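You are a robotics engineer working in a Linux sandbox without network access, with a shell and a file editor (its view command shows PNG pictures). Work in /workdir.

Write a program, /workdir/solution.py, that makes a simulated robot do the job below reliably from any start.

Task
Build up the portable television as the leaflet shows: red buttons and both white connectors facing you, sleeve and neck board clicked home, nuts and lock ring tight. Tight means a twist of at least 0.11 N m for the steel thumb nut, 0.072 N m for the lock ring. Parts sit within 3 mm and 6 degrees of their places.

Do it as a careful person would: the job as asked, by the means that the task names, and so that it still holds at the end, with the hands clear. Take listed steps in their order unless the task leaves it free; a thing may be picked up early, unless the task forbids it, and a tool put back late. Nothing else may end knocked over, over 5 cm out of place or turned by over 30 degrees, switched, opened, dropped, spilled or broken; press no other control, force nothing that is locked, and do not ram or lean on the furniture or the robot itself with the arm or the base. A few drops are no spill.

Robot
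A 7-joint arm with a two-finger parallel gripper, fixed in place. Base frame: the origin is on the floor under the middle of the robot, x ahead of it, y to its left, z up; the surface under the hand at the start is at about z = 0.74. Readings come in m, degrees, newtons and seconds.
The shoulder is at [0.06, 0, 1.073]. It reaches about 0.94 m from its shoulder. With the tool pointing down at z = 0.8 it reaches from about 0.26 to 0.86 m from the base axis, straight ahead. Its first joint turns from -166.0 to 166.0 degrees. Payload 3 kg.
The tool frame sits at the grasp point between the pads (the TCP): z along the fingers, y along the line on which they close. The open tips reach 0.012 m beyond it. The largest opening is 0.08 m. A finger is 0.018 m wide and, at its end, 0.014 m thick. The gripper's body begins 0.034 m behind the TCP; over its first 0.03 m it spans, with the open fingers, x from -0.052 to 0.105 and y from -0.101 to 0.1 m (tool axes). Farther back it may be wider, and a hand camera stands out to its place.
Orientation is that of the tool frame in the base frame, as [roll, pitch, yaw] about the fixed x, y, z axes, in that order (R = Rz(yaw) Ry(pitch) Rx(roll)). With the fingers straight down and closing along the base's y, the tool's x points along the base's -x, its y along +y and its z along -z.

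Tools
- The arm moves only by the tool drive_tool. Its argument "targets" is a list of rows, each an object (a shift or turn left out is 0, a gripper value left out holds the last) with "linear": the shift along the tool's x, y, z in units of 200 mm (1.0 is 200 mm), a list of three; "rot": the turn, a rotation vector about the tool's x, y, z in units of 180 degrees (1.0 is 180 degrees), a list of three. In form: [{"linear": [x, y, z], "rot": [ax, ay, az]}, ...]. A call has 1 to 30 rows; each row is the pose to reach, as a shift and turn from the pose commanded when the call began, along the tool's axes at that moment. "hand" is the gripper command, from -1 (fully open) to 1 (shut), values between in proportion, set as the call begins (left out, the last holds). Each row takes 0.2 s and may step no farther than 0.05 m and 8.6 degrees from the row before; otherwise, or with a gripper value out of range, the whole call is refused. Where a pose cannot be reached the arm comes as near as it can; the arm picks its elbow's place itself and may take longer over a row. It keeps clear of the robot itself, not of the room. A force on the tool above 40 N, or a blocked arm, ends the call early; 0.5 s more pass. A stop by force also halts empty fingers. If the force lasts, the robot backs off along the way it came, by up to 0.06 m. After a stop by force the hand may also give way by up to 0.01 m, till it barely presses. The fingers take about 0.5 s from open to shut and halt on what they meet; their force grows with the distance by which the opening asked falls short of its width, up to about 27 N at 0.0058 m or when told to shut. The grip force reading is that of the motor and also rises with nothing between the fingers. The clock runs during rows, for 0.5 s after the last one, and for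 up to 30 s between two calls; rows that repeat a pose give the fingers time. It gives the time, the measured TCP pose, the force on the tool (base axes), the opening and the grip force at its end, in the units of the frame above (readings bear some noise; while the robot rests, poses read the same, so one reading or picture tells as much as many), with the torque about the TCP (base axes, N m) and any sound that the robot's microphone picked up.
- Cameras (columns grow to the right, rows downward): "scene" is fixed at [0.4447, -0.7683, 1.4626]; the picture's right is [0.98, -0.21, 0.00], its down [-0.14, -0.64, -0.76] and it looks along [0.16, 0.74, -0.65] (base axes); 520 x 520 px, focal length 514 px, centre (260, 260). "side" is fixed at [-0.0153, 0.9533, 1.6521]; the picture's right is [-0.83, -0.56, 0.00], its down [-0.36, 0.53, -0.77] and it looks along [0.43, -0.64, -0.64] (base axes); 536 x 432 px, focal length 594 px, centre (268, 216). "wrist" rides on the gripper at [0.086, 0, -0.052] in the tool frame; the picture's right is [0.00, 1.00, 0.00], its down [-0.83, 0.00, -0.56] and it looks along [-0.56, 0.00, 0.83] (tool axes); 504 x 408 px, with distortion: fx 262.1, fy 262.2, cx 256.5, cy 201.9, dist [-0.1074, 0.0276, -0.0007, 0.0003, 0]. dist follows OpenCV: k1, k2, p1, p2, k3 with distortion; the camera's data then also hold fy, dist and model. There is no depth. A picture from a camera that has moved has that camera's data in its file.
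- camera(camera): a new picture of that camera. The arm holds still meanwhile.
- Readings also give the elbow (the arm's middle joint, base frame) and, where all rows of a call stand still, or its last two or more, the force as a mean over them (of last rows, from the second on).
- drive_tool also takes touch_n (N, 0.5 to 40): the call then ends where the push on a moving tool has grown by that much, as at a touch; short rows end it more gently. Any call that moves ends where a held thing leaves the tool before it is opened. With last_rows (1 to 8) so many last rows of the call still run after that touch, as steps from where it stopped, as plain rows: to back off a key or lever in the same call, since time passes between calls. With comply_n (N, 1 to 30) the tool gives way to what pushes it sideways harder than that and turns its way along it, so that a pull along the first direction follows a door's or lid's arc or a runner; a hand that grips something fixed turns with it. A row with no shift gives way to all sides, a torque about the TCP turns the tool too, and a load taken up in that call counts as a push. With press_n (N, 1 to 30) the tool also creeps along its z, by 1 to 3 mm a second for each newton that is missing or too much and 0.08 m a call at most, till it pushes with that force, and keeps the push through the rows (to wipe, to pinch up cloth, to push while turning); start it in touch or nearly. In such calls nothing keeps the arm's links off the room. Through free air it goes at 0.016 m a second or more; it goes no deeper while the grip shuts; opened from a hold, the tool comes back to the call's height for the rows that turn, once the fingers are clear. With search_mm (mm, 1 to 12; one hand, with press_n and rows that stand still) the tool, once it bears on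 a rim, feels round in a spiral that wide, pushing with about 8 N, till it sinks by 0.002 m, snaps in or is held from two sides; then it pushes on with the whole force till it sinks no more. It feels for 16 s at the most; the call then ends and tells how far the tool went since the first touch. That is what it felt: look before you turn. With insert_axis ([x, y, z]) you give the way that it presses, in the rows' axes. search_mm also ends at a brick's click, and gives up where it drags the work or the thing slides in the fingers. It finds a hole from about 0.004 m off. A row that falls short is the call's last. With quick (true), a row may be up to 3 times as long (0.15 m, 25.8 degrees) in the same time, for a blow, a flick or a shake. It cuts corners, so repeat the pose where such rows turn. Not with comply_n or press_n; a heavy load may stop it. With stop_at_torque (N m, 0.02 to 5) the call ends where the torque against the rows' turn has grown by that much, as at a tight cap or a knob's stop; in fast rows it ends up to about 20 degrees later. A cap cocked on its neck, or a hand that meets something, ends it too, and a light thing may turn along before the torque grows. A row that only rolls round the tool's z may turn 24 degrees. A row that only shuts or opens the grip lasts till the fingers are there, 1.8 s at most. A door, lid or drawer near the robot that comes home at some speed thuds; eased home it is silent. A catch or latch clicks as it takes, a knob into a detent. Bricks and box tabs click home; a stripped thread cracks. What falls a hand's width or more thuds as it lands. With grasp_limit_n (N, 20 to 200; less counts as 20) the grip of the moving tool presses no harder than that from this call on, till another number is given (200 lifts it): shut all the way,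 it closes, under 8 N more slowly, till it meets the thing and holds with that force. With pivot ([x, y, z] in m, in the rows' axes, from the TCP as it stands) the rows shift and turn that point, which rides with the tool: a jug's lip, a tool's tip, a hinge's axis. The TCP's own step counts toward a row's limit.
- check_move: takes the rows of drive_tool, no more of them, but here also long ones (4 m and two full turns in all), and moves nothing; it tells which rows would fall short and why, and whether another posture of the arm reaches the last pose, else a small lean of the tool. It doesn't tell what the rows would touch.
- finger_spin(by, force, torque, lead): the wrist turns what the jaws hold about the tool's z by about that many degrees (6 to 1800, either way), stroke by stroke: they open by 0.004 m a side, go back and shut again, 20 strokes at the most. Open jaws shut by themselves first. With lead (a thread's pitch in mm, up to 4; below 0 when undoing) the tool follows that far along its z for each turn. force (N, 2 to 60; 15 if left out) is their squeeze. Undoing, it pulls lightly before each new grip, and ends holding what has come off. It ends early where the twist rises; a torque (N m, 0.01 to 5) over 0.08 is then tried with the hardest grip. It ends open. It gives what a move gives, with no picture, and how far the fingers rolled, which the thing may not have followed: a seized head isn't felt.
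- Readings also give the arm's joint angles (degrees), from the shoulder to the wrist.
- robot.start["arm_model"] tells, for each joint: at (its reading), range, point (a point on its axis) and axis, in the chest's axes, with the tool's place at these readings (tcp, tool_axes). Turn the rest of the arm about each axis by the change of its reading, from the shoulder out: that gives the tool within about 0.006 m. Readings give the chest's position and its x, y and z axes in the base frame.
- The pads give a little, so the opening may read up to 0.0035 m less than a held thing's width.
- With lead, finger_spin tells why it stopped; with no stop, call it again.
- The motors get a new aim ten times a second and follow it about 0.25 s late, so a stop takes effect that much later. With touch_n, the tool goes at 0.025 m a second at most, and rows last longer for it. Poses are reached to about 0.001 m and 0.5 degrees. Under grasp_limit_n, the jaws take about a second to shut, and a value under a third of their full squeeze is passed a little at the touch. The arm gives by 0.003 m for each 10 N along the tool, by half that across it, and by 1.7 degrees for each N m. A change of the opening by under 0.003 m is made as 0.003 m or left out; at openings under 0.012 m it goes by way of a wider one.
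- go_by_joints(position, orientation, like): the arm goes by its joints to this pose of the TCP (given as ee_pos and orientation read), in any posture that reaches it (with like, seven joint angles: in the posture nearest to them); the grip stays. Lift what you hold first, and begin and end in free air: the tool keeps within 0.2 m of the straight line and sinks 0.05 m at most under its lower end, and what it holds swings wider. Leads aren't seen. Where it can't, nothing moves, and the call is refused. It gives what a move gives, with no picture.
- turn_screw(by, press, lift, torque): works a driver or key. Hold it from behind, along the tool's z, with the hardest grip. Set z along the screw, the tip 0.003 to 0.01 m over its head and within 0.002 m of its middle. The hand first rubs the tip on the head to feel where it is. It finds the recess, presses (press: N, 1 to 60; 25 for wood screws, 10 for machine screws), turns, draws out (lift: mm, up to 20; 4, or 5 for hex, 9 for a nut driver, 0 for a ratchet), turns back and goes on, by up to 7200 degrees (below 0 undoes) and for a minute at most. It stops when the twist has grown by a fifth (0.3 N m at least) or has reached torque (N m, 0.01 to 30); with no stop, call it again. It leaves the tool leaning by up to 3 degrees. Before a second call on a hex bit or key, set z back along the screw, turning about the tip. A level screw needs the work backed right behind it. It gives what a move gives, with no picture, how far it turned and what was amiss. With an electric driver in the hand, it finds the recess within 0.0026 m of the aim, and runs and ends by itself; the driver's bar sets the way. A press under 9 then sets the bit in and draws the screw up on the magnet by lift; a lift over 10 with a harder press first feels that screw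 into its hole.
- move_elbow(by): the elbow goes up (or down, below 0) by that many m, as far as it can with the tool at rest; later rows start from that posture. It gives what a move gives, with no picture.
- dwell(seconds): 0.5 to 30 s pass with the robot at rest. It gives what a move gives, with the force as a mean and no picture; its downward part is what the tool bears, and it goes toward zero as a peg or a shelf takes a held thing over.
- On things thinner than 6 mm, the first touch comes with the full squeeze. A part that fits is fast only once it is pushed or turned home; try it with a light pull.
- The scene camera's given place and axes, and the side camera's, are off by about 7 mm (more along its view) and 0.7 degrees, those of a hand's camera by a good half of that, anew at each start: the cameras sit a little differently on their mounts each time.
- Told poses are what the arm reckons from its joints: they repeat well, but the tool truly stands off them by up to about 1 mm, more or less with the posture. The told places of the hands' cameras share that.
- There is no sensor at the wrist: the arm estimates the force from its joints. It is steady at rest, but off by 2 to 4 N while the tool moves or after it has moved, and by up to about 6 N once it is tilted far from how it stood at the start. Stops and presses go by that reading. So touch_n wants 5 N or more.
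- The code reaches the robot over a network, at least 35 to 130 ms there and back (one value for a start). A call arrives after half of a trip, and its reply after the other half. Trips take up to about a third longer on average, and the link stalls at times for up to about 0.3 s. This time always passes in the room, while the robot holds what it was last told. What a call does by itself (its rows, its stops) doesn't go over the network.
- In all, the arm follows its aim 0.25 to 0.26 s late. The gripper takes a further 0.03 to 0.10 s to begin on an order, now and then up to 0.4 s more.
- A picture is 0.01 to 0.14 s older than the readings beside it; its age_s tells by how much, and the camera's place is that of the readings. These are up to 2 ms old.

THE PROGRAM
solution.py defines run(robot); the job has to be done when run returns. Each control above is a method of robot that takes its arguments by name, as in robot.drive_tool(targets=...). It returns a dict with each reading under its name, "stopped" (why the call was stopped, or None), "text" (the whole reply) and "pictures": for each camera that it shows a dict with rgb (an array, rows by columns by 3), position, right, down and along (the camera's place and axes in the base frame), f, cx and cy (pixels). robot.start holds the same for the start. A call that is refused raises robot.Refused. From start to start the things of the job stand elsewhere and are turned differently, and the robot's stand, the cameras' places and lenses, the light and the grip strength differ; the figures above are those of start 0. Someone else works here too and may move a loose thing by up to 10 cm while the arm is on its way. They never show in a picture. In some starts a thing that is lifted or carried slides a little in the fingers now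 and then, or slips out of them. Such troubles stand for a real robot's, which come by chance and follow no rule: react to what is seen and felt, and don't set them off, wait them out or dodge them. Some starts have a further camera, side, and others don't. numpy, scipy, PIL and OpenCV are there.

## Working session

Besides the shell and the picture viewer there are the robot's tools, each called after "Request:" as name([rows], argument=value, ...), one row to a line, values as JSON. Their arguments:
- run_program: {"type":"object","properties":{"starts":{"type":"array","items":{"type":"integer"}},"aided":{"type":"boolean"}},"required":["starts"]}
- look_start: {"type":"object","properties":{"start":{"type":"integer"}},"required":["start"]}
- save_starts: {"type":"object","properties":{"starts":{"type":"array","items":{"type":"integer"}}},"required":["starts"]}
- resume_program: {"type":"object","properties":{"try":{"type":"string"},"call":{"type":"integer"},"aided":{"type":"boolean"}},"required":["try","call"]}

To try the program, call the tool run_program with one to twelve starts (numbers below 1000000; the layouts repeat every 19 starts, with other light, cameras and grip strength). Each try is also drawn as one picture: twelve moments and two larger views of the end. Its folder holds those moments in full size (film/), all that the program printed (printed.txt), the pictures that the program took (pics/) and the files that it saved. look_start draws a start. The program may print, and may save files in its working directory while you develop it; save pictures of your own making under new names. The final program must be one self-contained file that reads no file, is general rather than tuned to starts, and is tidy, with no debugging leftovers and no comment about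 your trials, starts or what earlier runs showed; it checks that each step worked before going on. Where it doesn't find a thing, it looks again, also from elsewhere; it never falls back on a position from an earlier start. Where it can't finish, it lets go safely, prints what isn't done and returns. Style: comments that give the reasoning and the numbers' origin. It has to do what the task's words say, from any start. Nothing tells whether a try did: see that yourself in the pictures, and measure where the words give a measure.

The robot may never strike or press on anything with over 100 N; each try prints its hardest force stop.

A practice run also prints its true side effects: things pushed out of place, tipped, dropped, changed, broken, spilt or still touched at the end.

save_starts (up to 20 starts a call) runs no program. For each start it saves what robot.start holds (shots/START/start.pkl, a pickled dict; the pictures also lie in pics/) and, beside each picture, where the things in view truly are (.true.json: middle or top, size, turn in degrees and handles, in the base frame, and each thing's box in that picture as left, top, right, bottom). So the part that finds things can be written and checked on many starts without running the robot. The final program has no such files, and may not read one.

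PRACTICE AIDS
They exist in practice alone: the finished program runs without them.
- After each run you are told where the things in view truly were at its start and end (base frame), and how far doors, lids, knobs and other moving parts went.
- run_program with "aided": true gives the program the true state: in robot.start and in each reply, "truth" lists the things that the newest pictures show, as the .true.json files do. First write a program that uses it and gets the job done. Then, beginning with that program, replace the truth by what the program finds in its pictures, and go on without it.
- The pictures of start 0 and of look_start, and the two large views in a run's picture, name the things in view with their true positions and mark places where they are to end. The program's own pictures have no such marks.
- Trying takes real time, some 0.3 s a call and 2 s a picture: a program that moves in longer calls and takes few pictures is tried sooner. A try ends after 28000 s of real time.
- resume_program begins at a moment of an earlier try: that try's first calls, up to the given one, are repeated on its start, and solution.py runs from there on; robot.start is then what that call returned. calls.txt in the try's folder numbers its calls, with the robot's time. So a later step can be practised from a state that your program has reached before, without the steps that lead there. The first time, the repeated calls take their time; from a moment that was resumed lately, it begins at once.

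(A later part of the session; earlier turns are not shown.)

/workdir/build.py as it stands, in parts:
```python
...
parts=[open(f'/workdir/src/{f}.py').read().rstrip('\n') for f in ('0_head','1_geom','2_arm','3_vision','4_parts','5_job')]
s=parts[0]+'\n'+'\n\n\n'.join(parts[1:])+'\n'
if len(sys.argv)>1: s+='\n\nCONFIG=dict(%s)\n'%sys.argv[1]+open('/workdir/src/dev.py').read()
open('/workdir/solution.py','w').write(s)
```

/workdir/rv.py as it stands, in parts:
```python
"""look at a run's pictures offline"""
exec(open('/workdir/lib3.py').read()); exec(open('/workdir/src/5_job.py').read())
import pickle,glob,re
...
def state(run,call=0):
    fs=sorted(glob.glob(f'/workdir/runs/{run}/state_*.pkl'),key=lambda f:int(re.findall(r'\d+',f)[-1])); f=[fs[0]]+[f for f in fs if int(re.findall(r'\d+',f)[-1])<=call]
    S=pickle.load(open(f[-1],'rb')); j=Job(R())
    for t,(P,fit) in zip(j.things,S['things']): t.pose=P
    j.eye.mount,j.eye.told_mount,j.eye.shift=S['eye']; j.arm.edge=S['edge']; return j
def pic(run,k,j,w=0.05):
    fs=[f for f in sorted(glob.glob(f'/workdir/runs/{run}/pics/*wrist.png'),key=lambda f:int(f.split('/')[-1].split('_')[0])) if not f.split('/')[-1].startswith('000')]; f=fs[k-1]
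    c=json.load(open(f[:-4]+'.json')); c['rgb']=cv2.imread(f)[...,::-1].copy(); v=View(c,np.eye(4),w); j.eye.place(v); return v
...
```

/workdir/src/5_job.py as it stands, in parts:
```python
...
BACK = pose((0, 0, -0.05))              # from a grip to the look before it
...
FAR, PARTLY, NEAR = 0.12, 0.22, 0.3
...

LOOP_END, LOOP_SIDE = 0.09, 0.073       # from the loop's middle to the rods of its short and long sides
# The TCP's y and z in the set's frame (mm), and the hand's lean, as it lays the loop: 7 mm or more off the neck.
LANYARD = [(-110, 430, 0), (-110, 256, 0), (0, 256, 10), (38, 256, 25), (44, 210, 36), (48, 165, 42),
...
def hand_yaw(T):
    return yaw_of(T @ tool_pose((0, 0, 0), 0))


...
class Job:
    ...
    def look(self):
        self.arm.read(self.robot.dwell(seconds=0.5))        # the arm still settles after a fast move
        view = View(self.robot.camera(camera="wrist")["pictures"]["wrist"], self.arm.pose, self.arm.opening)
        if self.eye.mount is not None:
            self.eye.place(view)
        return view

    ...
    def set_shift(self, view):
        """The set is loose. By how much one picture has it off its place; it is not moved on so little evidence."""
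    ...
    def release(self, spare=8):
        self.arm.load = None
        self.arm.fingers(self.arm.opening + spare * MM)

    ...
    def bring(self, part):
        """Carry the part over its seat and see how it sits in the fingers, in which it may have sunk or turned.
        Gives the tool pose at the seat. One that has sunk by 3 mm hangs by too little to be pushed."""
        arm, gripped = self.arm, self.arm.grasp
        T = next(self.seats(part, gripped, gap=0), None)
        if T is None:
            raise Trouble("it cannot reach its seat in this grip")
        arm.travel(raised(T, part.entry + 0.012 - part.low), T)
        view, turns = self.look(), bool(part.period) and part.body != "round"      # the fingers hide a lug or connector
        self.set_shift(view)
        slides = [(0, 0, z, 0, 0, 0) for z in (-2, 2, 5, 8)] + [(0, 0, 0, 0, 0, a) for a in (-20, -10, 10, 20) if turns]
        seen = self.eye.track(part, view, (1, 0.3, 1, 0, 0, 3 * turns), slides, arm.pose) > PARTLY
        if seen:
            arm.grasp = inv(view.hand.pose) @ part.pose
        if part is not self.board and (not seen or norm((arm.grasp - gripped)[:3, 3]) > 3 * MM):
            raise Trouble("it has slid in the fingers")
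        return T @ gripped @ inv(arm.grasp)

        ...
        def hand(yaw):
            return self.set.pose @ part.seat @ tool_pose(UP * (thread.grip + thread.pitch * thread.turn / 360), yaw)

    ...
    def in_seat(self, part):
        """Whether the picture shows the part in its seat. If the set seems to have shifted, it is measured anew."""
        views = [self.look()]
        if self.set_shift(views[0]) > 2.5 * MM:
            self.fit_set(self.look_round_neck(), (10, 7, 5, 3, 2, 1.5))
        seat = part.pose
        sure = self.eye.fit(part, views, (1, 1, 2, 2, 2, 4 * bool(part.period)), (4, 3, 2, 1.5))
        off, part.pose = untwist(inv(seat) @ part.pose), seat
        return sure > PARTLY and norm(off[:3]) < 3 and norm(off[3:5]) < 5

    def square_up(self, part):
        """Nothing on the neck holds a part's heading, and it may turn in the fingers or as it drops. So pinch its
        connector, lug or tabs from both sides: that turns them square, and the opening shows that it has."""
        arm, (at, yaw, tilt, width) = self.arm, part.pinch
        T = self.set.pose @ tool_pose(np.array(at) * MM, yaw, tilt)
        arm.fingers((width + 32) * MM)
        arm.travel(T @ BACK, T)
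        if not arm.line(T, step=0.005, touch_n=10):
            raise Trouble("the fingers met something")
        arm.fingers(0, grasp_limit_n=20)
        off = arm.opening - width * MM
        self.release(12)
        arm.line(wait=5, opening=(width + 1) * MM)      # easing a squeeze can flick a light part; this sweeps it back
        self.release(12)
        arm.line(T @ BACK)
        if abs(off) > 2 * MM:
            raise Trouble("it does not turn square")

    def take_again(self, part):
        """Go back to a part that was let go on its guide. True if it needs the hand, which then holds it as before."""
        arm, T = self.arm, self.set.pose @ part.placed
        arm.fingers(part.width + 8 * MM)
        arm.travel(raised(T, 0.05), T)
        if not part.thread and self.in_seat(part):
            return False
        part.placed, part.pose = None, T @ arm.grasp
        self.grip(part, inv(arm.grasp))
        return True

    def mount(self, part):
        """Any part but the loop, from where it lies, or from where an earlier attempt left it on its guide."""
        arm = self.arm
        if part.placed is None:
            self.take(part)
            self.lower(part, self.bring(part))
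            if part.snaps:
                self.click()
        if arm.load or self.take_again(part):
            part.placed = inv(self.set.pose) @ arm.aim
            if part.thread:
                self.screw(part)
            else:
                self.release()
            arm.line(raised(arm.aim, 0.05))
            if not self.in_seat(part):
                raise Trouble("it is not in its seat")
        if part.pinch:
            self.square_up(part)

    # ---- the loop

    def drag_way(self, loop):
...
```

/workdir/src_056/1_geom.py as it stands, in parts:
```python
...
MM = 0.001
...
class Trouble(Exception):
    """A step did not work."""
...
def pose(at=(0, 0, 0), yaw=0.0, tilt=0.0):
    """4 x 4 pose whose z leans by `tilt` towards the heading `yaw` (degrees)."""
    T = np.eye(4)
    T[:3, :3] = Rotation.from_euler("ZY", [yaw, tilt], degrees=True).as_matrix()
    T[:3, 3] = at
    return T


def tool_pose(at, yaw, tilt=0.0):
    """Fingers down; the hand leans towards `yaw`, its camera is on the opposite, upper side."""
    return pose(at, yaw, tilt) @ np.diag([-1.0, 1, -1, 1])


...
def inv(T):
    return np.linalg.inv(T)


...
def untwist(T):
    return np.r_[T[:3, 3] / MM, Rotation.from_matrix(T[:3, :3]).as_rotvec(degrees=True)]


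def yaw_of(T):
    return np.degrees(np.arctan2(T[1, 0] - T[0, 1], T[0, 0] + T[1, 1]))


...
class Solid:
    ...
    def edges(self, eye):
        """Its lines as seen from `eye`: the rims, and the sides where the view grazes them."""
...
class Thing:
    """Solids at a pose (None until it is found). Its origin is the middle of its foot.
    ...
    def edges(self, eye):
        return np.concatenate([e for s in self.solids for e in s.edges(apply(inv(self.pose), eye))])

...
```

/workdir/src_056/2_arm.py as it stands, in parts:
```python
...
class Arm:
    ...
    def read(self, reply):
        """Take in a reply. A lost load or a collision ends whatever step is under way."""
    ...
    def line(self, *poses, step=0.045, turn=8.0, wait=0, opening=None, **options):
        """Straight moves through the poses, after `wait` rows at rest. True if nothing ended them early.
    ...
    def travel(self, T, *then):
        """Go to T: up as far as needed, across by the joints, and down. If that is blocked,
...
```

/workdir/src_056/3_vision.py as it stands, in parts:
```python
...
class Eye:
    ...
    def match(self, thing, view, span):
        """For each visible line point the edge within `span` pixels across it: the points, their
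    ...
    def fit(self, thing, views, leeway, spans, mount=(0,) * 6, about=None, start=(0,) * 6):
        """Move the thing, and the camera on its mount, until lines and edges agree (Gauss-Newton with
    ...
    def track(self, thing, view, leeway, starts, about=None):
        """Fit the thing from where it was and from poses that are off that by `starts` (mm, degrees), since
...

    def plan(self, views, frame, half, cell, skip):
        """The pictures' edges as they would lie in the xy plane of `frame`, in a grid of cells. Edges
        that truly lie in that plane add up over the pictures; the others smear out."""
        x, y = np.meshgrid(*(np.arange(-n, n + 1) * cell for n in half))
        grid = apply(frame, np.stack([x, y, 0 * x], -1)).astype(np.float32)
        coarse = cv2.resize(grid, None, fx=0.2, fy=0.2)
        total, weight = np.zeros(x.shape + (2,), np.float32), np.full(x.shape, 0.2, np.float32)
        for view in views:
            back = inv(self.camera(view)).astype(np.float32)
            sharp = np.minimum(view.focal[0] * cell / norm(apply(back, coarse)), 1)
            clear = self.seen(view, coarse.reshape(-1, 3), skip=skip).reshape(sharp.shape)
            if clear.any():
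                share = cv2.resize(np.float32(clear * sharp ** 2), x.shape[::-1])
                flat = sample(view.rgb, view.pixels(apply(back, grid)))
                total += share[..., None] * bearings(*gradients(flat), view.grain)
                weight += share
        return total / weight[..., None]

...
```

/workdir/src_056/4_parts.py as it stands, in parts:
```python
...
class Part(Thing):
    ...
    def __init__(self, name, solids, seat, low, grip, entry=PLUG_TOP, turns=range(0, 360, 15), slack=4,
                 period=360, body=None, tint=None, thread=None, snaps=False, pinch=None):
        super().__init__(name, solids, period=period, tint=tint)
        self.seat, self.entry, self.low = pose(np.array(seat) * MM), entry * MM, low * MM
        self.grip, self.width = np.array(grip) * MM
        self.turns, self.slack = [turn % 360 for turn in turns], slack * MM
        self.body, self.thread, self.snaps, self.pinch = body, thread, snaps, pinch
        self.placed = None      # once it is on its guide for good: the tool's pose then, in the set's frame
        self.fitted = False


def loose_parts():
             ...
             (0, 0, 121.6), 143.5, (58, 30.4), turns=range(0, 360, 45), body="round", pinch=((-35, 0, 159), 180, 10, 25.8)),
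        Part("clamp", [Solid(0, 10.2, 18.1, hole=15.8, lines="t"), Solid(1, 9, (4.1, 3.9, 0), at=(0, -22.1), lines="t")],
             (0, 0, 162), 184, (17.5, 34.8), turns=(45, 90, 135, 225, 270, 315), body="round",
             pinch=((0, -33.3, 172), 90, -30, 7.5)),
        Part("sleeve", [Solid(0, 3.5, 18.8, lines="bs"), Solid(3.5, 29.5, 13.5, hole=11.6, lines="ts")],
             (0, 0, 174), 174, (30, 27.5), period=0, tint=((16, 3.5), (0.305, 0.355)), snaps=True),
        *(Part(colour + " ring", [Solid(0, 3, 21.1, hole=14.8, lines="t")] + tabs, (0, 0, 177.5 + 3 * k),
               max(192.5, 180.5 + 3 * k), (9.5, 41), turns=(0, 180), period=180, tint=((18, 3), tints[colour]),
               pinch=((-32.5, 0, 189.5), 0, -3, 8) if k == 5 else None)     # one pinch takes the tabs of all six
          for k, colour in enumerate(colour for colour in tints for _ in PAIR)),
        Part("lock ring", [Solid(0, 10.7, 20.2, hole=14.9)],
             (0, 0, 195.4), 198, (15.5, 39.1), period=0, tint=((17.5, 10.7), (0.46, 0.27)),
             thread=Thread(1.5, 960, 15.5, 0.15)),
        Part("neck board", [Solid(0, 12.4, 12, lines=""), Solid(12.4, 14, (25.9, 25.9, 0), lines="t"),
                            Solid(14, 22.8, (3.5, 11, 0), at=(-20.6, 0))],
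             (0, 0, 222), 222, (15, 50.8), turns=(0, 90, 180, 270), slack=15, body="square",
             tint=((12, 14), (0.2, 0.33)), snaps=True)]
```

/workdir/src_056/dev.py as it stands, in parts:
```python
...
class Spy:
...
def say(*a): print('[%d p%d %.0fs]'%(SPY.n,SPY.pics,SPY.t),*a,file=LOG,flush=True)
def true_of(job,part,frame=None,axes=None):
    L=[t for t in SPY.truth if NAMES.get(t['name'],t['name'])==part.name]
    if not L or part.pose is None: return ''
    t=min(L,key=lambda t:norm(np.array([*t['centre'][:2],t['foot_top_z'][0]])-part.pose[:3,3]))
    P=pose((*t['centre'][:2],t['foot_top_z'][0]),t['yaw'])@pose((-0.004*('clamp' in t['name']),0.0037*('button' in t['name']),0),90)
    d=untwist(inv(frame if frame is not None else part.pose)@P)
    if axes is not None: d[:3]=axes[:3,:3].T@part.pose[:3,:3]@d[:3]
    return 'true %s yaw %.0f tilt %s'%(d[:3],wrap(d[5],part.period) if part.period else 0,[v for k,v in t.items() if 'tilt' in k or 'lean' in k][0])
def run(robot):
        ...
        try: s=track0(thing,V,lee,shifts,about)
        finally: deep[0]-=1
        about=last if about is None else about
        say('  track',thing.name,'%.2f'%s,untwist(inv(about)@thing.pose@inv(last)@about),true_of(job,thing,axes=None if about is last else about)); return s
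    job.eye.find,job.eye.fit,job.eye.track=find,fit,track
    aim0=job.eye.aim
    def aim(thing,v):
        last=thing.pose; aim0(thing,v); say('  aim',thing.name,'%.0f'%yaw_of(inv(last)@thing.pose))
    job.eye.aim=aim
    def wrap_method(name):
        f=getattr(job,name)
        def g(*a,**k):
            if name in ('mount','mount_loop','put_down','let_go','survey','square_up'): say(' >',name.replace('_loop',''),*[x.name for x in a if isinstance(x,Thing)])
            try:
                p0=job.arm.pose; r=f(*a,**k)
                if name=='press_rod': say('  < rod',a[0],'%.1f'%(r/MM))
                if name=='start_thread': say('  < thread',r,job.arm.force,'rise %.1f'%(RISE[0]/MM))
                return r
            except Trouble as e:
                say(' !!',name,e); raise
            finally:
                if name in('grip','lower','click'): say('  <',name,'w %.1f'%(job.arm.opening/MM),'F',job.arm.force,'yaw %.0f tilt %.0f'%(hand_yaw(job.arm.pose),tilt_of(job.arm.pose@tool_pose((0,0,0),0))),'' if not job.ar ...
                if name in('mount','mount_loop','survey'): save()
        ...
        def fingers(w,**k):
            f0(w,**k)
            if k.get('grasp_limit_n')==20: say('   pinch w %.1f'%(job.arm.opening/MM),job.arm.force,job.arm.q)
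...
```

```bash
cd /workdir && python3 - <<'E'
import re
p='src/3_vision.py'; s=open(p).read()
s=s.replace('''    def plan(self, views, frame, half, cell, skip):''','''    def spin(self, thing, view):
        """Turn a thing whose heading is roughly known, and shows only in its tabs, lug or connector, to where
        their lines lie on edges. It stays as it is unless one heading is clearly the best."""
        last, turns, hits = thing.pose, np.arange(-36, 37, 2), []
        marks = Thing("marks", [s for s in thing.solids if s.frame[:2, 3].any()])
        for turn in turns:
            thing.pose = marks.pose = last @ pose(yaw=turn)
            *_, offsets, trust = self.match(marks, view, 2)
            hits.append(trust @ np.exp(-offsets ** 2))
        best = turns[np.argmax(hits)]
        clear = 0.65 * max(hits) > np.array(hits)[np.abs(turns - best) > 12].max() + 0.5
        thing.pose = last @ pose(yaw=best * clear)

    def plan(self, views, frame, half, cell, skip):''')
open(p,'w').write(s)
p='src/5_job.py'; s=open(p).read()
s=s.replace('''        view, turns = self.look(), bool(part.period) and part.body != "round"      # the fingers hide a lug or connector
        self.set_shift(view)
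        slides = [(0, 0, z, 0, 0, 0) for z in (-2, 2, 5, 8)] + [(0, 0, 0, 0, 0, a) for a in (-20, -10, 10, 20) if turns]
        seen = self.eye.track(part, view, (1, 0.3, 1, 0, 0, 3 * turns), slides, arm.pose) > PARTLY
''','''        view, turns = self.look(), bool(part.period and not part.pinch)
        self.set_shift(view)
        slides = [(0, 0, z, 0, 0, 0) for z in (-2, 2, 5, 8)] + [(0, 0, 0, 0, 0, a) for a in range(-30, 31, 10) if a * turns]
        seen = self.eye.track(part, view, (1, 0.3, 1, 0, 0, 3 * turns), slides, arm.pose) > PARTLY
        if part.pinch:
            self.eye.spin(part, view)
''')
s=s.replace('''        off, part.pose = untwist(inv(seat) @ part.pose), seat
        return''','''        if part.pinch:
            self.eye.spin(part, views[0])
        off, part.pose = untwist(inv(seat) @ part.pose), seat
        part.askew = off[5]
        return''')
old=s[s.index('    def square_up(self, part):'):s.index('    def take_again(self, part):')]
new='''    def square_up(self, part, turn):
        """Nothing on the neck holds a part's heading, and it may turn in the fingers or as it drops. So pinch its
        connector, lug or tabs from both sides: that turns them to `turn`, and the opening shows that it has."""
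        arm, (at, yaw, tilt, width) = self.arm, part.pinch
        T = self.set.pose @ pose(yaw=turn) @ tool_pose(np.array(at) * MM, yaw, tilt)
        arm.fingers((width + 32) * MM)
        arm.travel(T @ BACK, T)
        if not arm.line(T, step=0.005, touch_n=10):
            raise Trouble("the fingers met something")
        arm.fingers(0, grasp_limit_n=20)
        off = arm.opening - width * MM
        self.release(12)
        arm.line(wait=5, opening=(width + 1) * MM)      # easing a squeeze can flick a light part; this sweeps it back
        self.release(12)
        arm.line(T @ BACK)
        if abs(off) > 2 * MM:
            raise Trouble("it does not turn square")

'''
s=s.replace(old,new)
s=s.replace('''        if part.pinch:
            self.square_up(part)
''','''        steps = int(abs(part.askew) / PINCH_TURN)
        shared = part.pinch and part.pinch == self.parts[self.parts.index(part) + 1].pinch
        if part.pinch and (steps or not shared):        # one pinch after the last ring takes the tabs of all six
            for turn in np.linspace(part.askew, 0, steps + 2)[1:]:
                self.square_up(part, turn)
''')
s=s.replace('''
LOOP_END, LOOP_SIDE''','''PINCH_TURN = 16     # the most that a pinch is asked to turn a part; from about 25 degrees the pads' friction jams it

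LOOP_END, LOOP_SIDE''')
open(p,'w').write(s)
p='src/4_parts.py'; s=open(p).read()
s=s.replace('''               pinch=((-32.5, 0, 189.5), 0, -3, 8) if k == 5 else None)     # one pinch takes the tabs of all six
''','''               pinch=((-32.5, 0, 189.5), 0, -3, 8))
''')
s=s.replace('''        self.fitted = False
''','''        self.askew = 0          # by how much it was last seen turned in its seat
        self.fitted = False
''')
open(p,'w').write(s)
p='src/dev.py'; s=open(p).read()
s=s.replace('''    job.eye.aim=aim
''','''    job.eye.aim=aim
    spin0=job.eye.spin
    def spin(thing,v):
        last=thing.pose; spin0(thing,v); say('  spin',thing.name,'%.0f'%yaw_of(inv(last)@thing.pose),true_of(job,thing))
    job.eye.spin=spin
''').replace("*[x.name for x in a if isinstance(x,Thing)])","*[x.name if isinstance(x,Thing) else '%.0f'%x for x in a])")
open(p,'w').write(s)
E
cat > tmp/a7.py <<'E'
exec(open('/workdir/rv.py').read())
import sys
def sp(j,r,v):
    at=r.pose; j.eye.spin(r,v); return round(yaw_of(inv(at)@r.pose))
for run in sorted(os.path.basename(r) for p in sys.argv[1:] for r in glob.glob('/workdir/runs/'+p)):
    if not os.path.exists(f'/workdir/runs/{run}/log.txt'): continue
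    L=open(f'/workdir/runs/{run}/log.txt').read().split('\n'); A=[];B=[]; ring=8
    for l in L:
        m=re.search('fit (yoke|clamp|brown|blue|white)',l)
        if not m: continue
        n={'yoke':5,'clamp':6}.get(m[1]) or ring; ring+=n>7
        if n>13: break
        call,k=int(l.split()[0][1:]),int(l.split()[1][1:])
        j=state(run,call); r=j.parts[n]
        for q in j.parts[:n+1]: q.pose=j.set.pose@q.seat
        v=pic(run,k,j,r.width+0.008); seat=r.pose; j.eye.fit(r,[v],(1,1,2,2,2,4),(4,3,2,1.5)); sp(j,r,v); A.append(round(yaw_of(inv(seat)@r.pose)))
        v=pic(run,k-1,j,r.width); r.pose=v.hand.pose@inv(tool_pose((0,0,r.grip),45*round(hand_yaw(v.hand.pose)/45)*(n<8))); j.eye.fit(r,[v],(1,.3,1,0,0,0),(5,3,2,1.5),about=v.hand.pose)
        B.append(sp(j,r,v))
    if np.abs(A+B+[0]).max()>3: print(run[-6:],'seat',A,'hand',B,flush=True)
E
cat build.py; python3 build.py "only=[5,6,7,8,9,10,11,12,13],skew=[30,12,0,-30,20,0,-24,30]" && timeout 550 python3 tmp/a7.py '05[136]_*' '049_*' '050_*'
```

```text
import sys
parts=[open(f'/workdir/src/{f}.py').read().rstrip('\n') for f in ('0_head','1_geom','2_arm','3_vision','4_parts','5_job')]
s=parts[0]+'\n'+'\n\n\n'.join(parts[1:])+'\n'
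if len(sys.argv)>1: s+='\n\nCONFIG=dict(%s)\n'%sys.argv[1]+open('/workdir/src/dev.py').read()
open('/workdir/solution.py','w').write(s)
rt1920 seat [-13, 0, 0, -1, -6, -8, 15, 2] hand [0, 0, -10, 0, 0, 0, 0, 16]
rt1921 seat [-14, 0, -1, -2, -1, -2, -4, 2] hand [0, 0, 0, 0, 0, 0, 0, 0]
rt1922 seat [-15, -2, -1, -15, 16, -7, -2, 2] hand [-2, 0, 0, 0, 0, 0, 0, 0]
rt1923 seat [-10, -1, 0, 0, 3, -3, 15, 1] hand [0, 0, 0, 0, 0, 0, 0, 0]
rt1921 seat [-19, 0] hand [0, 0]
rt1922 seat [-18, 0] hand [0, 0]
200001 seat [0, 0, -1, -1, -4, 0, 0, 0] hand [0, 0, 0, 0, 0, 0, 0, 0]
200002 seat [1, -1, -1, -1, 0, 0, 1, 1] hand [0, 0, 0, 0, -14, 0, 0, 0]
200005 seat [1, -1, -1, 0, 0, 1, 1, 1] hand [0, 0, 0, 0, 0, 0, 14, 0]
200006 seat [0, 0, 0, 0, 0, 1, 0, 1] hand [0, 0, 0, -16, 0, 0, 0, 0]
200028 seat [0, -1, -1, 0, 0, 0, 0, 0] hand [0, -2, -6, -16, 0, 0, 0, 0]
299995 seat [-6, 0, -1, -1, -18, 1, 0, -1] hand [0, 0, 0, 0, 0, 0, 0, 0]
299997 seat [-1, 0, 0, 0, 0, 0, 0, 1] hand [0, -4, -16, 0, 0, 0, 0, 0]
300000 seat [-1, -1, -1, 0, 0, 0, -1, 0] hand [0, 0, -12, 0, 0, -12, 0, 0]
300005 seat [0, 1, 0, 0, 0, 1, 0, -1] hand [0, 2, 0, 0, 0, 0, 0, -16]
399992 seat [0, 0, 0, 0, 1, -6, 0, 0] hand [2, 0, 0, 0, -14, 0, 0, 0]
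399999 seat [1, -1, -1, 0, 0, 0, -29, 0] hand [0, 2, 0, 0, 0, 0, -30, 0]
400006 seat [1, 2, -1, 0, 1, 0, 0, 0] hand [0, 0, -8, -12, 0, 0, 0, 0]
```

Request:
run_program(starts=[399999,399994,399991,400004], aided=true)

```text
start 399999: the program ran to its end; ended at 1129 s after 630 calls; force stops 3, the hardest at 40 N; side effects: none; picture: runs/057_start399999/film.png
truly, at the start (base frame, m): oval speaker middle [0.723, 0.157, 0.754], turned -171.0 degrees; button board middle [0.711, -0.37, 0.768], turned -90.0 degrees; degaussing loop middle [0.54, 0.203, 0.744], turned 99.0 degrees; deflection yoke middle [0.711, 0.295, 0.766], turned 142.0 degrees; yoke clamp middle [0.772, -0.142, 0.745], turned 47.0 degrees; purity ring middle [0.635, -0.41, 0.761], turned -90.0 degrees; purity ring middle [0.555, -0.34, 0.761], turned -90.0 degrees; four-pole ring middle [0.555, -0.48, 0.761], turned -90.0 degrees; four-pole ring middle [0.635, -0.34, 0.761], turned -90.0 degrees; six-pole ring middle [0.555, -0.41, 0.761], turned -90.0 degrees; six-pole ring middle [0.635, -0.48, 0.761], turned -90.0 degrees; steel thumb nut middle [0.637, -0.297, 0.748], turned 34.0 degrees; steel thumb nut middle [0.77, -0.213, 0.748], turned -143.0 degrees; magnet sleeve middle [0.626, -0.538, 0.755], turned 9.0 degrees; lock ring middle [0.763, -0.395, 0.745], turned -57.0 degrees; neck board middle [0.79, -0.002, 0.751], turned -43.0 degrees
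truly, at the end (base frame, m): oval speaker middle [0.723, 0.157, 0.754], turned -171.0 degrees; button board middle [0.711, -0.37, 0.768], turned -90.0 degrees; degaussing loop middle [0.54, 0.203, 0.744], turned 99.0 degrees; deflection yoke middle [0.626, -0.08, 0.888], turned -91.0 degrees; yoke clamp middle [0.625, -0.083, 0.907], turned -89.0 degrees; purity ring middle [0.625, -0.08, 0.92], turned -90.0 degrees; purity ring middle [0.625, -0.08, 0.922], turned -90.0 degrees; four-pole ring middle [0.625, -0.08, 0.925], turned -90.0 degrees; four-pole ring middle [0.635, -0.34, 0.761], turned -90.0 degrees; six-pole ring middle [0.555, -0.41, 0.761], turned -90.0 degrees; six-pole ring middle [0.635, -0.48, 0.761], turned -90.0 degrees; steel thumb nut middle [0.637, -0.297, 0.748], turned 34.0 degrees; steel thumb nut middle [0.77, -0.213, 0.748], turned -143.0 degrees; magnet sleeve middle [0.625, -0.08, 0.929], turned 43.0 degrees; lock ring middle [0.763, -0.395, 0.745], turned -57.0 degrees; neck board middle [0.79, -0.002, 0.751], turned -43.0 degrees
blue ring: the arm met something
blue ring: the fingers did not get it
blue ring: the fingers did not get it
blue ring: the arm met something
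blue ring: the fingers did not get it
blue ring: the arm met something
blue ring: the fingers did not get it
blue ring: the fingers did not get it
end 1129 s, 141 pictures

start 399994: the program ran to its end; ended at 682 s after 459 calls; force stops 1, the hardest at 40 N; side effects: none; picture: runs/057_start399994/film.png
truly, at the start (base frame, m): oval speaker middle [0.919, 0.053, 0.754], turned -166.0 degrees; button board middle [0.711, -0.37, 0.768], turned -90.0 degrees; degaussing loop middle [0.531, 0.168, 0.744], turned -95.0 degrees; deflection yoke middle [0.747, 0.208, 0.766], turned -166.0 degrees; yoke clamp middle [0.778, -0.287, 0.745], turned -78.0 degrees; purity ring middle [0.635, -0.41, 0.761], turned -90.0 degrees; purity ring middle [0.555, -0.34, 0.761], turned -90.0 degrees; four-pole ring middle [0.555, -0.48, 0.761], turned -90.0 degrees; four-pole ring middle [0.635, -0.34, 0.761], turned -90.0 degrees; six-pole ring middle [0.555, -0.41, 0.761], turned -90.0 degrees; six-pole ring middle [0.635, -0.48, 0.761], turned -90.0 degrees; steel thumb nut middle [0.474, -0.24, 0.748], turned -157.0 degrees; steel thumb nut middle [0.776, -0.142, 0.748], turned -161.0 degrees; magnet sleeve middle [0.788, -0.45, 0.755], turned -110.0 degrees; lock ring middle [0.61, -0.564, 0.745], turned 23.0 degrees; neck board middle [0.824, 0.061, 0.751], turned 180.0 degrees
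truly, at the end (base frame, m): oval speaker middle [0.919, 0.053, 0.754], turned -166.0 degrees; button board middle [0.711, -0.37, 0.768], turned -90.0 degrees; degaussing loop middle [0.531, 0.168, 0.744], turned -95.0 degrees; deflection yoke middle [0.628, -0.079, 0.888], turned -91.0 degrees; yoke clamp middle [0.627, -0.082, 0.907], turned -90.0 degrees; purity ring middle [0.628, -0.078, 0.919], turned -91.0 degrees; purity ring middle [0.628, -0.078, 0.922], turned -90.0 degrees; four-pole ring middle [0.628, -0.078, 0.925], turned -90.0 degrees; four-pole ring middle [0.628, -0.078, 0.928], turned -90.0 degrees; six-pole ring middle [0.628, -0.079, 0.933], turned -92.0 degrees; six-pole ring middle [0.628, -0.079, 0.931], turned -93.0 degrees; steel thumb nut middle [0.474, -0.24, 0.748], turned -157.0 degrees; steel thumb nut middle [0.776, -0.142, 0.748], turned -161.0 degrees; magnet sleeve middle [0.628, -0.078, 0.929], turned -113.0 degrees; lock ring middle [0.61, -0.564, 0.745], turned 23.0 degrees; neck board middle [0.824, 0.061, 0.751], turned 180.0 degrees
sleeve: it is not where it was
blue ring: it does not go down to its seat
end 682 s, 75 pictures

start 399991: the program ran to its end; ended at 803 s after 519 calls; force stops 1, the hardest at 40 N; side effects: none; picture: runs/057_start399991/film.png
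truly, at the start (base frame, m): oval speaker middle [0.776, 0.258, 0.754], turned 2.0 degrees; button board middle [0.711, -0.17, 0.768], turned -90.0 degrees; degaussing loop middle [0.552, 0.379, 0.744], turned -13.0 degrees; deflection yoke middle [0.887, 0.215, 0.766], turned -38.0 degrees; yoke clamp middle [0.781, -0.04, 0.745], turned -66.0 degrees; purity ring middle [0.635, -0.21, 0.761], turned -90.0 degrees; purity ring middle [0.555, -0.14, 0.761], turned -90.0 degrees; four-pole ring middle [0.555, -0.28, 0.761], turned -90.0 degrees; four-pole ring middle [0.635, -0.14, 0.761], turned -90.0 degrees; six-pole ring middle [0.555, -0.21, 0.761], turned -90.0 degrees; six-pole ring middle [0.635, -0.28, 0.761], turned -90.0 degrees; steel thumb nut middle [0.784, -0.235, 0.748], turned -13.0 degrees; steel thumb nut middle [0.803, 0.161, 0.748], turned 172.0 degrees; magnet sleeve middle [0.629, -0.35, 0.755], turned 52.0 degrees; lock ring middle [0.449, -0.325, 0.745], turned -74.0 degrees; neck board middle [0.792, 0.385, 0.751], turned 80.0 degrees
truly, at the end (base frame, m): oval speaker middle [0.776, 0.258, 0.754], turned 2.0 degrees; button board middle [0.711, -0.17, 0.768], turned -90.0 degrees; degaussing loop middle [0.552, 0.379, 0.744], turned -13.0 degrees; deflection yoke middle [0.63, 0.123, 0.888], turned -92.0 degrees; yoke clamp middle [0.629, 0.12, 0.907], turned -92.0 degrees; purity ring middle [0.63, 0.122, 0.919], turned -89.0 degrees; purity ring middle [0.63, 0.122, 0.922], turned -89.0 degrees; four-pole ring middle [0.63, 0.122, 0.928], turned -88.0 degrees; four-pole ring middle [0.63, 0.122, 0.925], turned -89.0 degrees; six-pole ring middle [0.63, 0.123, 0.931], turned -87.0 degrees; six-pole ring middle [0.63, 0.123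, 0.933], turned -87.0 degrees; steel thumb nut middle [0.784, -0.235, 0.748], turned -13.0 degrees; steel thumb nut middle [0.803, 0.161, 0.748], turned 172.0 degrees; magnet sleeve middle [0.63, 0.123, 0.929], turned 154.0 degrees; lock ring middle [0.449, -0.325, 0.745], turned -74.0 degrees; neck board middle [0.792, 0.385, 0.751], turned 80.0 degrees
sleeve: it is not where it was
blue ring: it does not go down to its seat
blue ring: the arm met something
end 803 s, 90 pictures

start 400004: the program ran to its end; ended at 592 s after 401 calls; force stops 0; side effects: none; picture: runs/057_start400004/film.png
truly, at the start (base frame, m): oval speaker middle [0.875, 0.239, 0.754], turned -119.0 degrees; button board middle [0.711, -0.27, 0.768], turned -90.0 degrees; degaussing loop middle [0.42, 0.272, 0.744], turned 102.0 degrees; deflection yoke middle [0.682, 0.255, 0.766], turned 106.0 degrees; yoke clamp middle [0.735, -0.43, 0.745], turned 139.0 degrees; purity ring middle [0.636, -0.309, 0.761], turned -87.0 degrees; purity ring middle [0.555, -0.24, 0.761], turned -90.0 degrees; four-pole ring middle [0.556, -0.38, 0.761], turned -88.0 degrees; four-pole ring middle [0.635, -0.24, 0.761], turned -90.0 degrees; six-pole ring middle [0.555, -0.31, 0.761], turned -90.0 degrees; six-pole ring middle [0.635, -0.38, 0.761], turned -90.0 degrees; steel thumb nut middle [0.748, 0.171, 0.748], turned -171.0 degrees; steel thumb nut middle [0.461, -0.171, 0.748], turned 29.0 degrees; magnet sleeve middle [0.451, -0.375, 0.755], turned -24.0 degrees; lock ring middle [0.632, -0.447, 0.745], turned 44.0 degrees; neck board middle [0.81, 0.12, 0.751], turned 63.0 degrees
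truly, at the end (base frame, m): oval speaker middle [0.875, 0.239, 0.754], turned -119.0 degrees; button board middle [0.711, -0.27, 0.768], turned -90.0 degrees; degaussing loop middle [0.42, 0.272, 0.744], turned 102.0 degrees; deflection yoke middle [0.628, 0.021, 0.888], turned -91.0 degrees; yoke clamp middle [0.628, 0.017, 0.907], turned -90.0 degrees; purity ring middle [0.628, 0.021, 0.919], turned -90.0 degrees; purity ring middle [0.629, 0.021, 0.922], turned -90.0 degrees; four-pole ring middle [0.629, 0.021, 0.925], turned -90.0 degrees; four-pole ring middle [0.628, 0.021, 0.928], turned -88.0 degrees; six-pole ring middle [0.629, 0.022, 0.933], turned -90.0 degrees; six-pole ring middle [0.629, 0.021, 0.931], turned -90.0 degrees; steel thumb nut middle [0.748, 0.171, 0.748], turned -171.0 degrees; steel thumb nut middle [0.461, -0.171, 0.748], turned 29.0 degrees; magnet sleeve middle [0.628, 0.021, 0.929], turned 96.0 degrees; lock ring middle [0.632, -0.447, 0.745], turned 44.0 degrees; neck board middle [0.81, 0.12, 0.751], turned 63.0 degrees
yoke: it is not where it was
end 592 s, 63 pictures
```

```bash
cd /workdir; for s in 399999; do echo == $s; grep -v "find \|fit tele.* 1[04] " runs/057_start$s/log.txt | sed -n '/mount yoke/,$p' | sed 's/  */ /g; s/0\. /0 /g' | grep -v "track\|> mount" | cut -c1-170 | head -90; done
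```

```text
== 399999
[48 p15 93s] aim yoke -8
[51 p15 98s] < grip w 30.4 F [-0.9 1.1 0 ] yaw 141 tilt 0 foot [ 85.9 374.9 0 ]
[57 p16 108s] fit television 1 0.51 [-0.1 -0.1 0 0 0 -0 ] 
[57 p16 108s] spin yoke 0 true [ 0.5 0.6 -0.2] yaw 1 tilt 0
[60 p16 120s] < lower w 30.4 F [-0.5 0.4 -1. ] yaw -90 tilt 0 foot [ 0.4 0.4 143.3]
[65 p17 124s] fit television 1 0.52 [-0 0 0 0 0 -0.] 
[65 p17 124s] fit yoke 1 0.44 [ 0.2 -0.2 -0.1 -0.2 0.3 1.8] true [ 0 -0 0.4] yaw -30 tilt 0
[65 p17 124s] spin yoke -32 true [-0.3 0 0.5] yaw 0 tilt 0
[65 p17 124s] > square_up yoke -15
[70 p17 140s] pinch w 25.8 [-0.3 -0.1 0.4] [[ -8.4 10.6 0.8 137. -3.6 22.7 -169.5]]
[74 p17 145s] > square_up yoke 0
[78 p17 152s] pinch w 25.8 [ 0.8 -0.9 0.4] [[ -10.6 10.6 2. 137.1 3. 22.6 -191.4]]
[87 p18 168s] aim clamp 0
[90 p18 173s] < grip w 33.8 F [ 0.5 -0.6 0.7] yaw 1 tilt 10 foot [144.8 -64.8 0 ]
[92 p18 175s] > put_down clamp
[96 p18 184s] * drive_tool ['stopped in row 8: touch'] [ 399.6 -159.7 756.9] [0.6 0 1.1]
[102 p19 192s] aim clamp -0
[105 p19 197s] < grip w 34.7 F [ 0 -0.1 1. ] yaw -108 tilt 0 foot [-227.5 -81.2 0 ]
[112 p20 208s] fit television 1 0.47 [0.1 0.1 0 0 0 0 ] 
[112 p20 208s] spin clamp 2 true [-0.2 -0.5 -0.8] yaw -1 tilt 0
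[114 p20 215s] < lower w 34.7 F [-0.2 -0.7 1.2] yaw 88 tilt 0 foot [ -0.1 0.5 184.4]
[119 p21 219s] fit television 1 0.46 [ 0 -0.3 0 0 0 0 ] 
[119 p21 219s] fit clamp 1 0.44 [ 0.9 0.3 -0.8 -0.7 0.4 -0.4] true [ 0.9 -0.1 0 ] yaw -13 tilt 0
[119 p21 219s] spin clamp 0 true [ 0.1 -0.4 0.8] yaw -13 tilt 0
[119 p21 219s] > square_up clamp 0
[123 p21 227s] pinch w 7.1 [ 0.8 0.7 -0.3] [[ -19.8 22.3 1.3 113.1 32.7 59.5 -129.5]]
[134 p22 240s] < grip w 27.7 F [0 0.6 0.3] yaw 75 tilt 0 foot [ 0.4 -457.8 0 ]
[140 p23 247s] fit television 1 0.48 [-0.2 -0.1 0 0 0 0.1] 
[143 p23 256s] * drive_tool ['heard: snap', 'stopped in row 1: touch'] [624.3 -79.1 943.8] [-0.1 0 -0.6]
[143 p23 256s] < lower w 27.3 F [-0.1 0 -0.6] yaw 120 tilt 0 foot [ -0.4 0.2 174.5]
[143 p23 256s] < click w 27.3 F [-0.1 0 -0.6] yaw 120 tilt 0 foot [ -0.4 0.2 174.5]
[147 p24 259s] fit television 1 0.48 [-0.1 0.2 0 0 0 0.1] 
[147 p24 259s] fit sleeve 1 0.51 [ 0 0 0.7 -0.7 -0.4 0 ] true [ 0 -0 0.] yaw 0 tilt 0
[154 p25 270s] < grip w 40.7 F [0.6 0 0.9] yaw 1 tilt 0 foot [ 10.1 -329.9 20 ]
[160 p26 276s] fit television 1 0.43 [ 0.2 -0.1 0 0 0 0 ] 
[160 p26 276s] spin brown ring 0 true [-0.3 0.2 0 ] yaw -1 tilt 0
[162 p26 282s] < lower w 40.7 F [-0.3 -0.6 1.8] yaw -0 tilt 0 foot [ 0.1 0.2 192.1]
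[167 p27 287s] fit television 1 0.42 [0 0 0 0 0 0.] 
[167 p27 287s] fit brown ring 1 0.47 [ 0.3 0.3 0 0.1 -0.3 -1.1] true [ 0 -0 0.5] yaw -1 tilt 0
[167 p27 287s] spin brown ring 0 true [-0.2 -0.3 0.5] yaw 0 tilt 0
[175 p28 297s] < grip w 40.7 F [ 0.1 -0.6 0.5] yaw 0 tilt 0 foot [ -69.7 -259.9 20 ]
[181 p29 303s] fit television 1 0.43 [-0.1 -0.1 0 0 0 0 ] 
[181 p29 303s] spin brown ring -0 true [-0.1 -0.5 0.1] yaw -0 tilt 0
[183 p29 310s] < lower w 40.7 F [0.1 0 1.2] yaw -0 tilt 0 foot [ 0.4 0.5 192.1]
[188 p30 314s] fit television 1 0.51 [0 0.1 0 0 0 0 ] 
[188 p30 314s] fit brown ring 1 0.41 [ 0.3 0.4 0.4 -0.1 0.5 1.8] true [ 0 -0 0.5] yaw 29 tilt 0
[188 p30 314s] spin brown ring 28 true [-0.5 -0.2 0.1] yaw -1 tilt 0
[188 p30 314s] > square_up brown ring 15
[192 p30 322s] pinch w 7.3 [-0.2 -0.5 0.9] [[-17.3 9.2 7.7 130.7 0.1 37.3 -24.8]]
[196 p30 327s] > square_up brown ring 0
[200 p30 334s] pinch w 7.3 [ 0.3 -1.5 0.4] [[-15.8 8.8 7.2 131.3 -1.1 36.9 -8. ]]
[212 p31 350s] < grip w 40.7 F [-0.6 0.2 0.8] yaw 0 tilt 0 foot [ -69.9 -399.8 20 ]
[218 p32 356s] fit television 1 0.42 [ 0 -0 0 0 0 0.] 
[218 p32 356s] spin blue ring -30 true [ 0.5 -0.4 -0.6] yaw -0 tilt 0
[220 p32 363s] < lower w 39.3 F [ 0.9 -0.9 2.3] yaw 30 tilt 0 foot [ -0.4 -0.2 192.5]
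[225 p33 367s] fit television 1 0.44 [0.2 0 0 0 0 0 ] 
[225 p33 367s] fit blue ring 1 0.46 [ 0.3 -0.1 0.2 -0.1 0.3 0 ] true [ 0 -0 0.5] yaw -20 tilt 0
[225 p33 367s] spin blue ring -20 true [-0.3 -0 0.3] yaw -0 tilt 0
[225 p33 367s] > square_up blue ring -10
[229 p33 375s] pinch w 7.3 [-0.4 -0.9 2.3] [[ -8.9 8.7 1. 131.3 -0.6 37. 2.6]]
[233 p33 380s] > square_up blue ring 0
[237 p33 388s] pinch w 7.6 [-0.4 0.2 0.6] [[-16.5 8.8 7.9 131.3 -1.5 37. -7.6]]
[249 p34 403s] * drive_tool ['stopped in row 1: the force on the tool passed its limit at 40 N '] [ 635.1 -339.6 778.7] [ 0.4 -0.3 -0.2]
[249 p34 403s] !! grip the arm met something
[249 p34 403s] < grip w 0.0 F [ 0.4 -0.3 -0.2] yaw 0 tilt 10 
[249 p34 403s] !! mount the arm met something
[249 p34 403s] > let_go
[251 p34 405s] > survey 25
[302 p49 504s] !! grip the fingers did not get it
[302 p49 504s] < grip w 0.0 F [ 1.1 -1.3 4.7] yaw -0 tilt 10 
[302 p49 504s] !! mount the fingers did not get it
[302 p49 504s] > let_go
[304 p49 507s] > survey -25
[355 p64 607s] !! grip the fingers did not get it
[355 p64 607s] < grip w 0.0 F [-0.3 2.3 5.9] yaw 0 tilt 10 
[355 p64 607s] !! mount the fingers did not get it
[355 p64 607s] > let_go
[357 p64 609s] > survey 0
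[408 p79 709s] * drive_tool ['stopped in row 1: the force on the tool passed its limit at 40 N '] [ 636.1 -340.1 778.6] [0.1 1.3 1.5]
[408 p79 709s] !! grip the arm met something
[408 p79 709s] < grip w 0.0 F [0.1 1.3 1.5] yaw 0 tilt 10 
[408 p79 709s] !! mount the arm met something
[408 p79 709s] > let_go
[410 p79 711s] > survey 25
[461 p94 809s] !! grip the fingers did not get it
[461 p94 809s] < grip w 0.0 F [-0.9 0.2 4.8] yaw -0 tilt 10 
[461 p94 809s] !! mount the fingers did not get it
[461 p94 809s] > let_go
[463 p94 812s] > survey -25
[514 p109 910s] * drive_tool ['stopped in row 1: the force on the tool passed its limit at 40 N '] [ 634.9 -339.8 778.9] [0.4 0.2 0.3]
```

```bash
cd /workdir; for s in 399994 399991 400004; do echo == $s; grep -v "find \|fit tele.* 1[04] " runs/057_start$s/log.txt | sed -n '/mount yoke/,$p' | sed 's/  */ /g; s/-0\. /0 /g; s/ 0\. / 0 /g;s/television/tv/' | grep  "fit tv\|spin\|square\|pinch\|!! mount\|40 N\|in row" | grep -v "spin.* -\?0 true" | sed 's/\[\[.*//; s/true \[.*\] yaw/yaw/; s/ tilt 0//' | python3 -c "
import sys,re
for l in sys.stdin:
    l=l.rstrip()
    if 'fit tv' in l:
        x=[float(v) for v in re.findall(r'-?\d+\.?\d*',l.split('[')[-1])]
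        if max(abs(x[0]),abs(x[1]))<0.6: continue
    print(re.sub(r' p\d+ \d+s','',l)[:110])
"; done
```

```text
== 399994
[65] spin yoke -32 yaw 1
[65] > square_up yoke -16
[70] pinch w 25.9 [-1.4 -0.1 4. ]
[74] > square_up yoke 0
[78] pinch w 25.9 [ 0.3 -0.3 1.1]
[103] spin clamp -8 yaw -1
[103] > square_up clamp 0
[108] pinch w 7.3 [ 0.8 -1.5 1.9]
[116] !! mount it is not where it was
[175] * drive_tool ['stopped in row 8: touch'] [ 401.6 -399.1 769.5] [-0.4 -0.1 2.5]
[260] spin blue ring -16 yaw -1
[260] > square_up blue ring -10
[264] pinch w 7.3 [-9. -1.2 1.4]
[268] > square_up blue ring 0
[272] pinch w 7.7 [-0.6 -0.6 2. ]
[290] fit tv 1 0.46 [ 3.1 1.7 0 0. 0 -0.2]
[292] * drive_tool ['stopped in row 19: touch'] [626.6 -80.3 952.7] [-0.8 -1.3 2.1]
[295] * drive_tool ['stopped in row 4: touch'] [626.1 -80.4 953.1] [ 0.4 -1.2 1.5]
[298] * drive_tool ['stopped in row 4: touch'] [627. -80.5 953.1] [ 0.1 -1.1 2.2]
[301] * drive_tool ['stopped in row 4: touch'] [626.5 -79.9 953. ] [-0.2 -0.4 1.6]
[304] * drive_tool ['stopped in row 3: touch'] [626.2 -81. 952.8] [-0.2 0.1 2.7]
[307] * drive_tool ['stopped in row 4: touch'] [625.8 -79.6 953. ] [1.6 1. 2.9]
[310] * drive_tool ['stopped in row 4: touch'] [628.3 -80.3 952.7] [-0.9 -1.2 2.7]
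[313] * drive_tool ['stopped in row 3: touch'] [625.7 -79.5 953.1] [-0.4 -1.1 1.4]
[316] * drive_tool ['stopped in row 3: touch'] [627.3 -81.2 953. ] [-1.1 -1.2 1.2]
[319] * drive_tool ['stopped in row 4: touch'] [626.3 -81. 953. ] [-0.4 -1.1 1.7]
[322] * drive_tool ['stopped in row 6: touch'] [628. -78.8 951.3] [0.7 1.8 2.9]
[325] * drive_tool ['stopped in row 4: touch'] [625.3 -79.3 953.2] [4.5 0.7 0.2]
[328] * drive_tool ['stopped in row 5: touch'] [628. -80.4 952.9] [-1.9 -1.6 3.1]
[330] !! mount it does not go down to its seat
[334] * drive_tool ['stopped in row 8: the force on the tool passed its limit at 40 N '] [401.1 -79.1 752.8] [
[388] * drive_tool ['stopped in row 6: touch'] [401.3 -79.3 752.5] [ 0.2 -1.3 2. ]
[445] > square_up white ring 0
[449] pinch w 7.7 [-0.1 -1.4 0.9]
== 399991
[57] * drive_tool ['stopped in row 8: touch'] [400.7 200. 798.1] [-0.4 1. 0.6]
[80] spin yoke -32 yaw 0
[80] > square_up yoke -15
[85] pinch w 25.8 [ 0.4 -1. 1.6]
[89] > square_up yoke 0
[93] pinch w 25.8 [-0.9 0.8 1.1]
[118] > square_up clamp 0
[123] pinch w 7.2 [-1.1 -0.5 2.2]
[131] !! mount it is not where it was
[260] spin blue ring -16 yaw 0
[260] > square_up blue ring -10
[264] pinch w 7.2 [-8.6 -1.4 1.4]
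[268] > square_up blue ring 0
[272] pinch w 7.6 [-0.8 0.2 1.3]
[290] fit tv 1 0.46 [ 2.7 1.4 0 0. 0 -0.2]
[292] * drive_tool ['stopped in row 20: touch'] [624.9 119.5 953. ] [-1.2 -0.4 2.3]
[295] * drive_tool ['stopped in row 4: touch'] [624.3 119.6 953.1] [0.7 0.9 3.5]
[298] * drive_tool ['stopped in row 4: touch'] [625.2 119.2 952.8] [1.1 0.3 2.3]
[301] * drive_tool ['stopped in row 5: touch'] [624.6 120. 952.8] [ 0.7 -1. 2. ]
[304] * drive_tool ['stopped in row 4: touch'] [624.4 119.1 953. ] [1.5 0.4 0.5]
[307] * drive_tool ['stopped in row 5: touch'] [624. 119.9 952.9] [1.8 0.9 0.3]
[310] * drive_tool ['stopped in row 4: touch'] [626. 119.6 953. ] [0.5 0 2.1]
[313] * drive_tool ['stopped in row 4: touch'] [623.8 120.7 953.1] [-0.4 0.6 0.7]
[316] * drive_tool ['stopped in row 5: touch'] [625.5 118.7 953. ] [0.6 0.1 1.6]
[319] * drive_tool ['stopped in row 5: touch'] [624.5 118.8 952.9] [ 0.3 -0.7 1.9]
[322] * drive_tool ['stopped in row 4: touch'] [624.9 120.2 952.8] [ 0.1 -0.4 2.1]
[325] * drive_tool ['stopped in row 5: touch'] [623.7 120.1 953.3] [ 3.2 -1. -0.1]
[328] * drive_tool ['stopped in row 6: touch'] [626.9 120.8 951.2] [-0.2 2.5 0.2]
[330] !! mount it does not go down to its seat
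[334] * drive_tool ['stopped in row 8: touch'] [400.6 119.7 752.6] [2.7 1.7 1.2]
[387] * drive_tool ['stopped in row 6: the force on the tool passed its limit at 40 N '] [399.9 120. 752.4] [0
[387] !! mount the arm met something
[440] * drive_tool ['stopped in row 6: touch'] [399.7 120. 752.1] [ 1. -0.3 3. ]
[497] spin white ring -26 yaw -1
[497] > square_up white ring -15
[501] pinch w 7.6 [-4.4 0.4 1.6]
[505] > square_up white ring 0
[509] pinch w 8.0 [0.3 1.9 2.9]
== 400004
[48] !! mount it is not where it was
[115] spin yoke -30 yaw 1
[115] > square_up yoke -15
[120] pinch w 25.9 [-1.7 -0.2 2.5]
[124] > square_up yoke 0
[128] pinch w 25.9 [-1.8 -1.9 0.4]
[146] * drive_tool ['stopped in row 8: touch'] [ 400.1 -279.7 757.4] [-0.8 0.4 1. ]
[161] spin clamp -2 yaw 2
[168] > square_up clamp 0
[173] pinch w 7.3 [-0.6 -0.7 1.8]
[260] spin blue ring -18 yaw -0
[260] > square_up blue ring -10
[264] pinch w 7.2 [-7.6 0 0.7]
[268] > square_up blue ring 0
[272] pinch w 7.6 [-2.9 -0.4 2.3]
[290] fit tv 1 0.46 [ 3.4 1.5 0 0. 0 -0.2]
[292] * drive_tool ['stopped in row 20: touch'] [627. 19.4 951.5] [-0.2 0.5 2.6]
[295] * drive_tool ['stopped in row 4: touch'] [626. 19.7 951.9] [-1.3 -0.3 1.1]
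[298] * drive_tool ['stopped in row 4: touch'] [627.2 20.1 951.5] [-2.3 0.3 1.5]
[301] * drive_tool ['stopped in row 4: touch'] [626.7 20.3 951.6] [ 0.3 -0.7 2.5]
[304] * drive_tool ['stopped in row 3: touch'] [626.3 19.1 951.9] [-1.1 0.4 1.5]
[307] * drive_tool ['stopped in row 4: touch'] [625.7 20.4 951.7] [-0.8 -0.1 1.3]
[310] * drive_tool ['stopped in row 6: touch'] [628.6 21.2 946.8] [2.6 1.3 0.7]
[313] * drive_tool ['stopped in row 4: touch'] [626.2 20.4 950.7] [0.7 0.1 0.2]
[316] * drive_tool ['stopped in row 5: touch'] [627.4 20. 950.9] [-1.8 -0.3 1.3]
[319] * drive_tool ['stopped in row 4: touch'] [626.4 19. 951.2] [2. 1.8 0.2]
[322] * drive_tool ['stopped in row 6: touch'] [628. 21.1 949.1] [-0.8 -0.6 -0.4]
[325] * drive_tool ['stopped in row 4: touch'] [625.7 20.4 950.8] [3.6 0.4 0.2]
[333] fit tv 1 0.47 [ 3.1 1.7 0 0. 0 -0.2]
[346] fit tv 4 0.50 [ 3.3 1.6 0 0. 0 -0.2]
[387] > square_up white ring 0
[391] pinch w 7.8 [-2.7 1.8 1.5]
```

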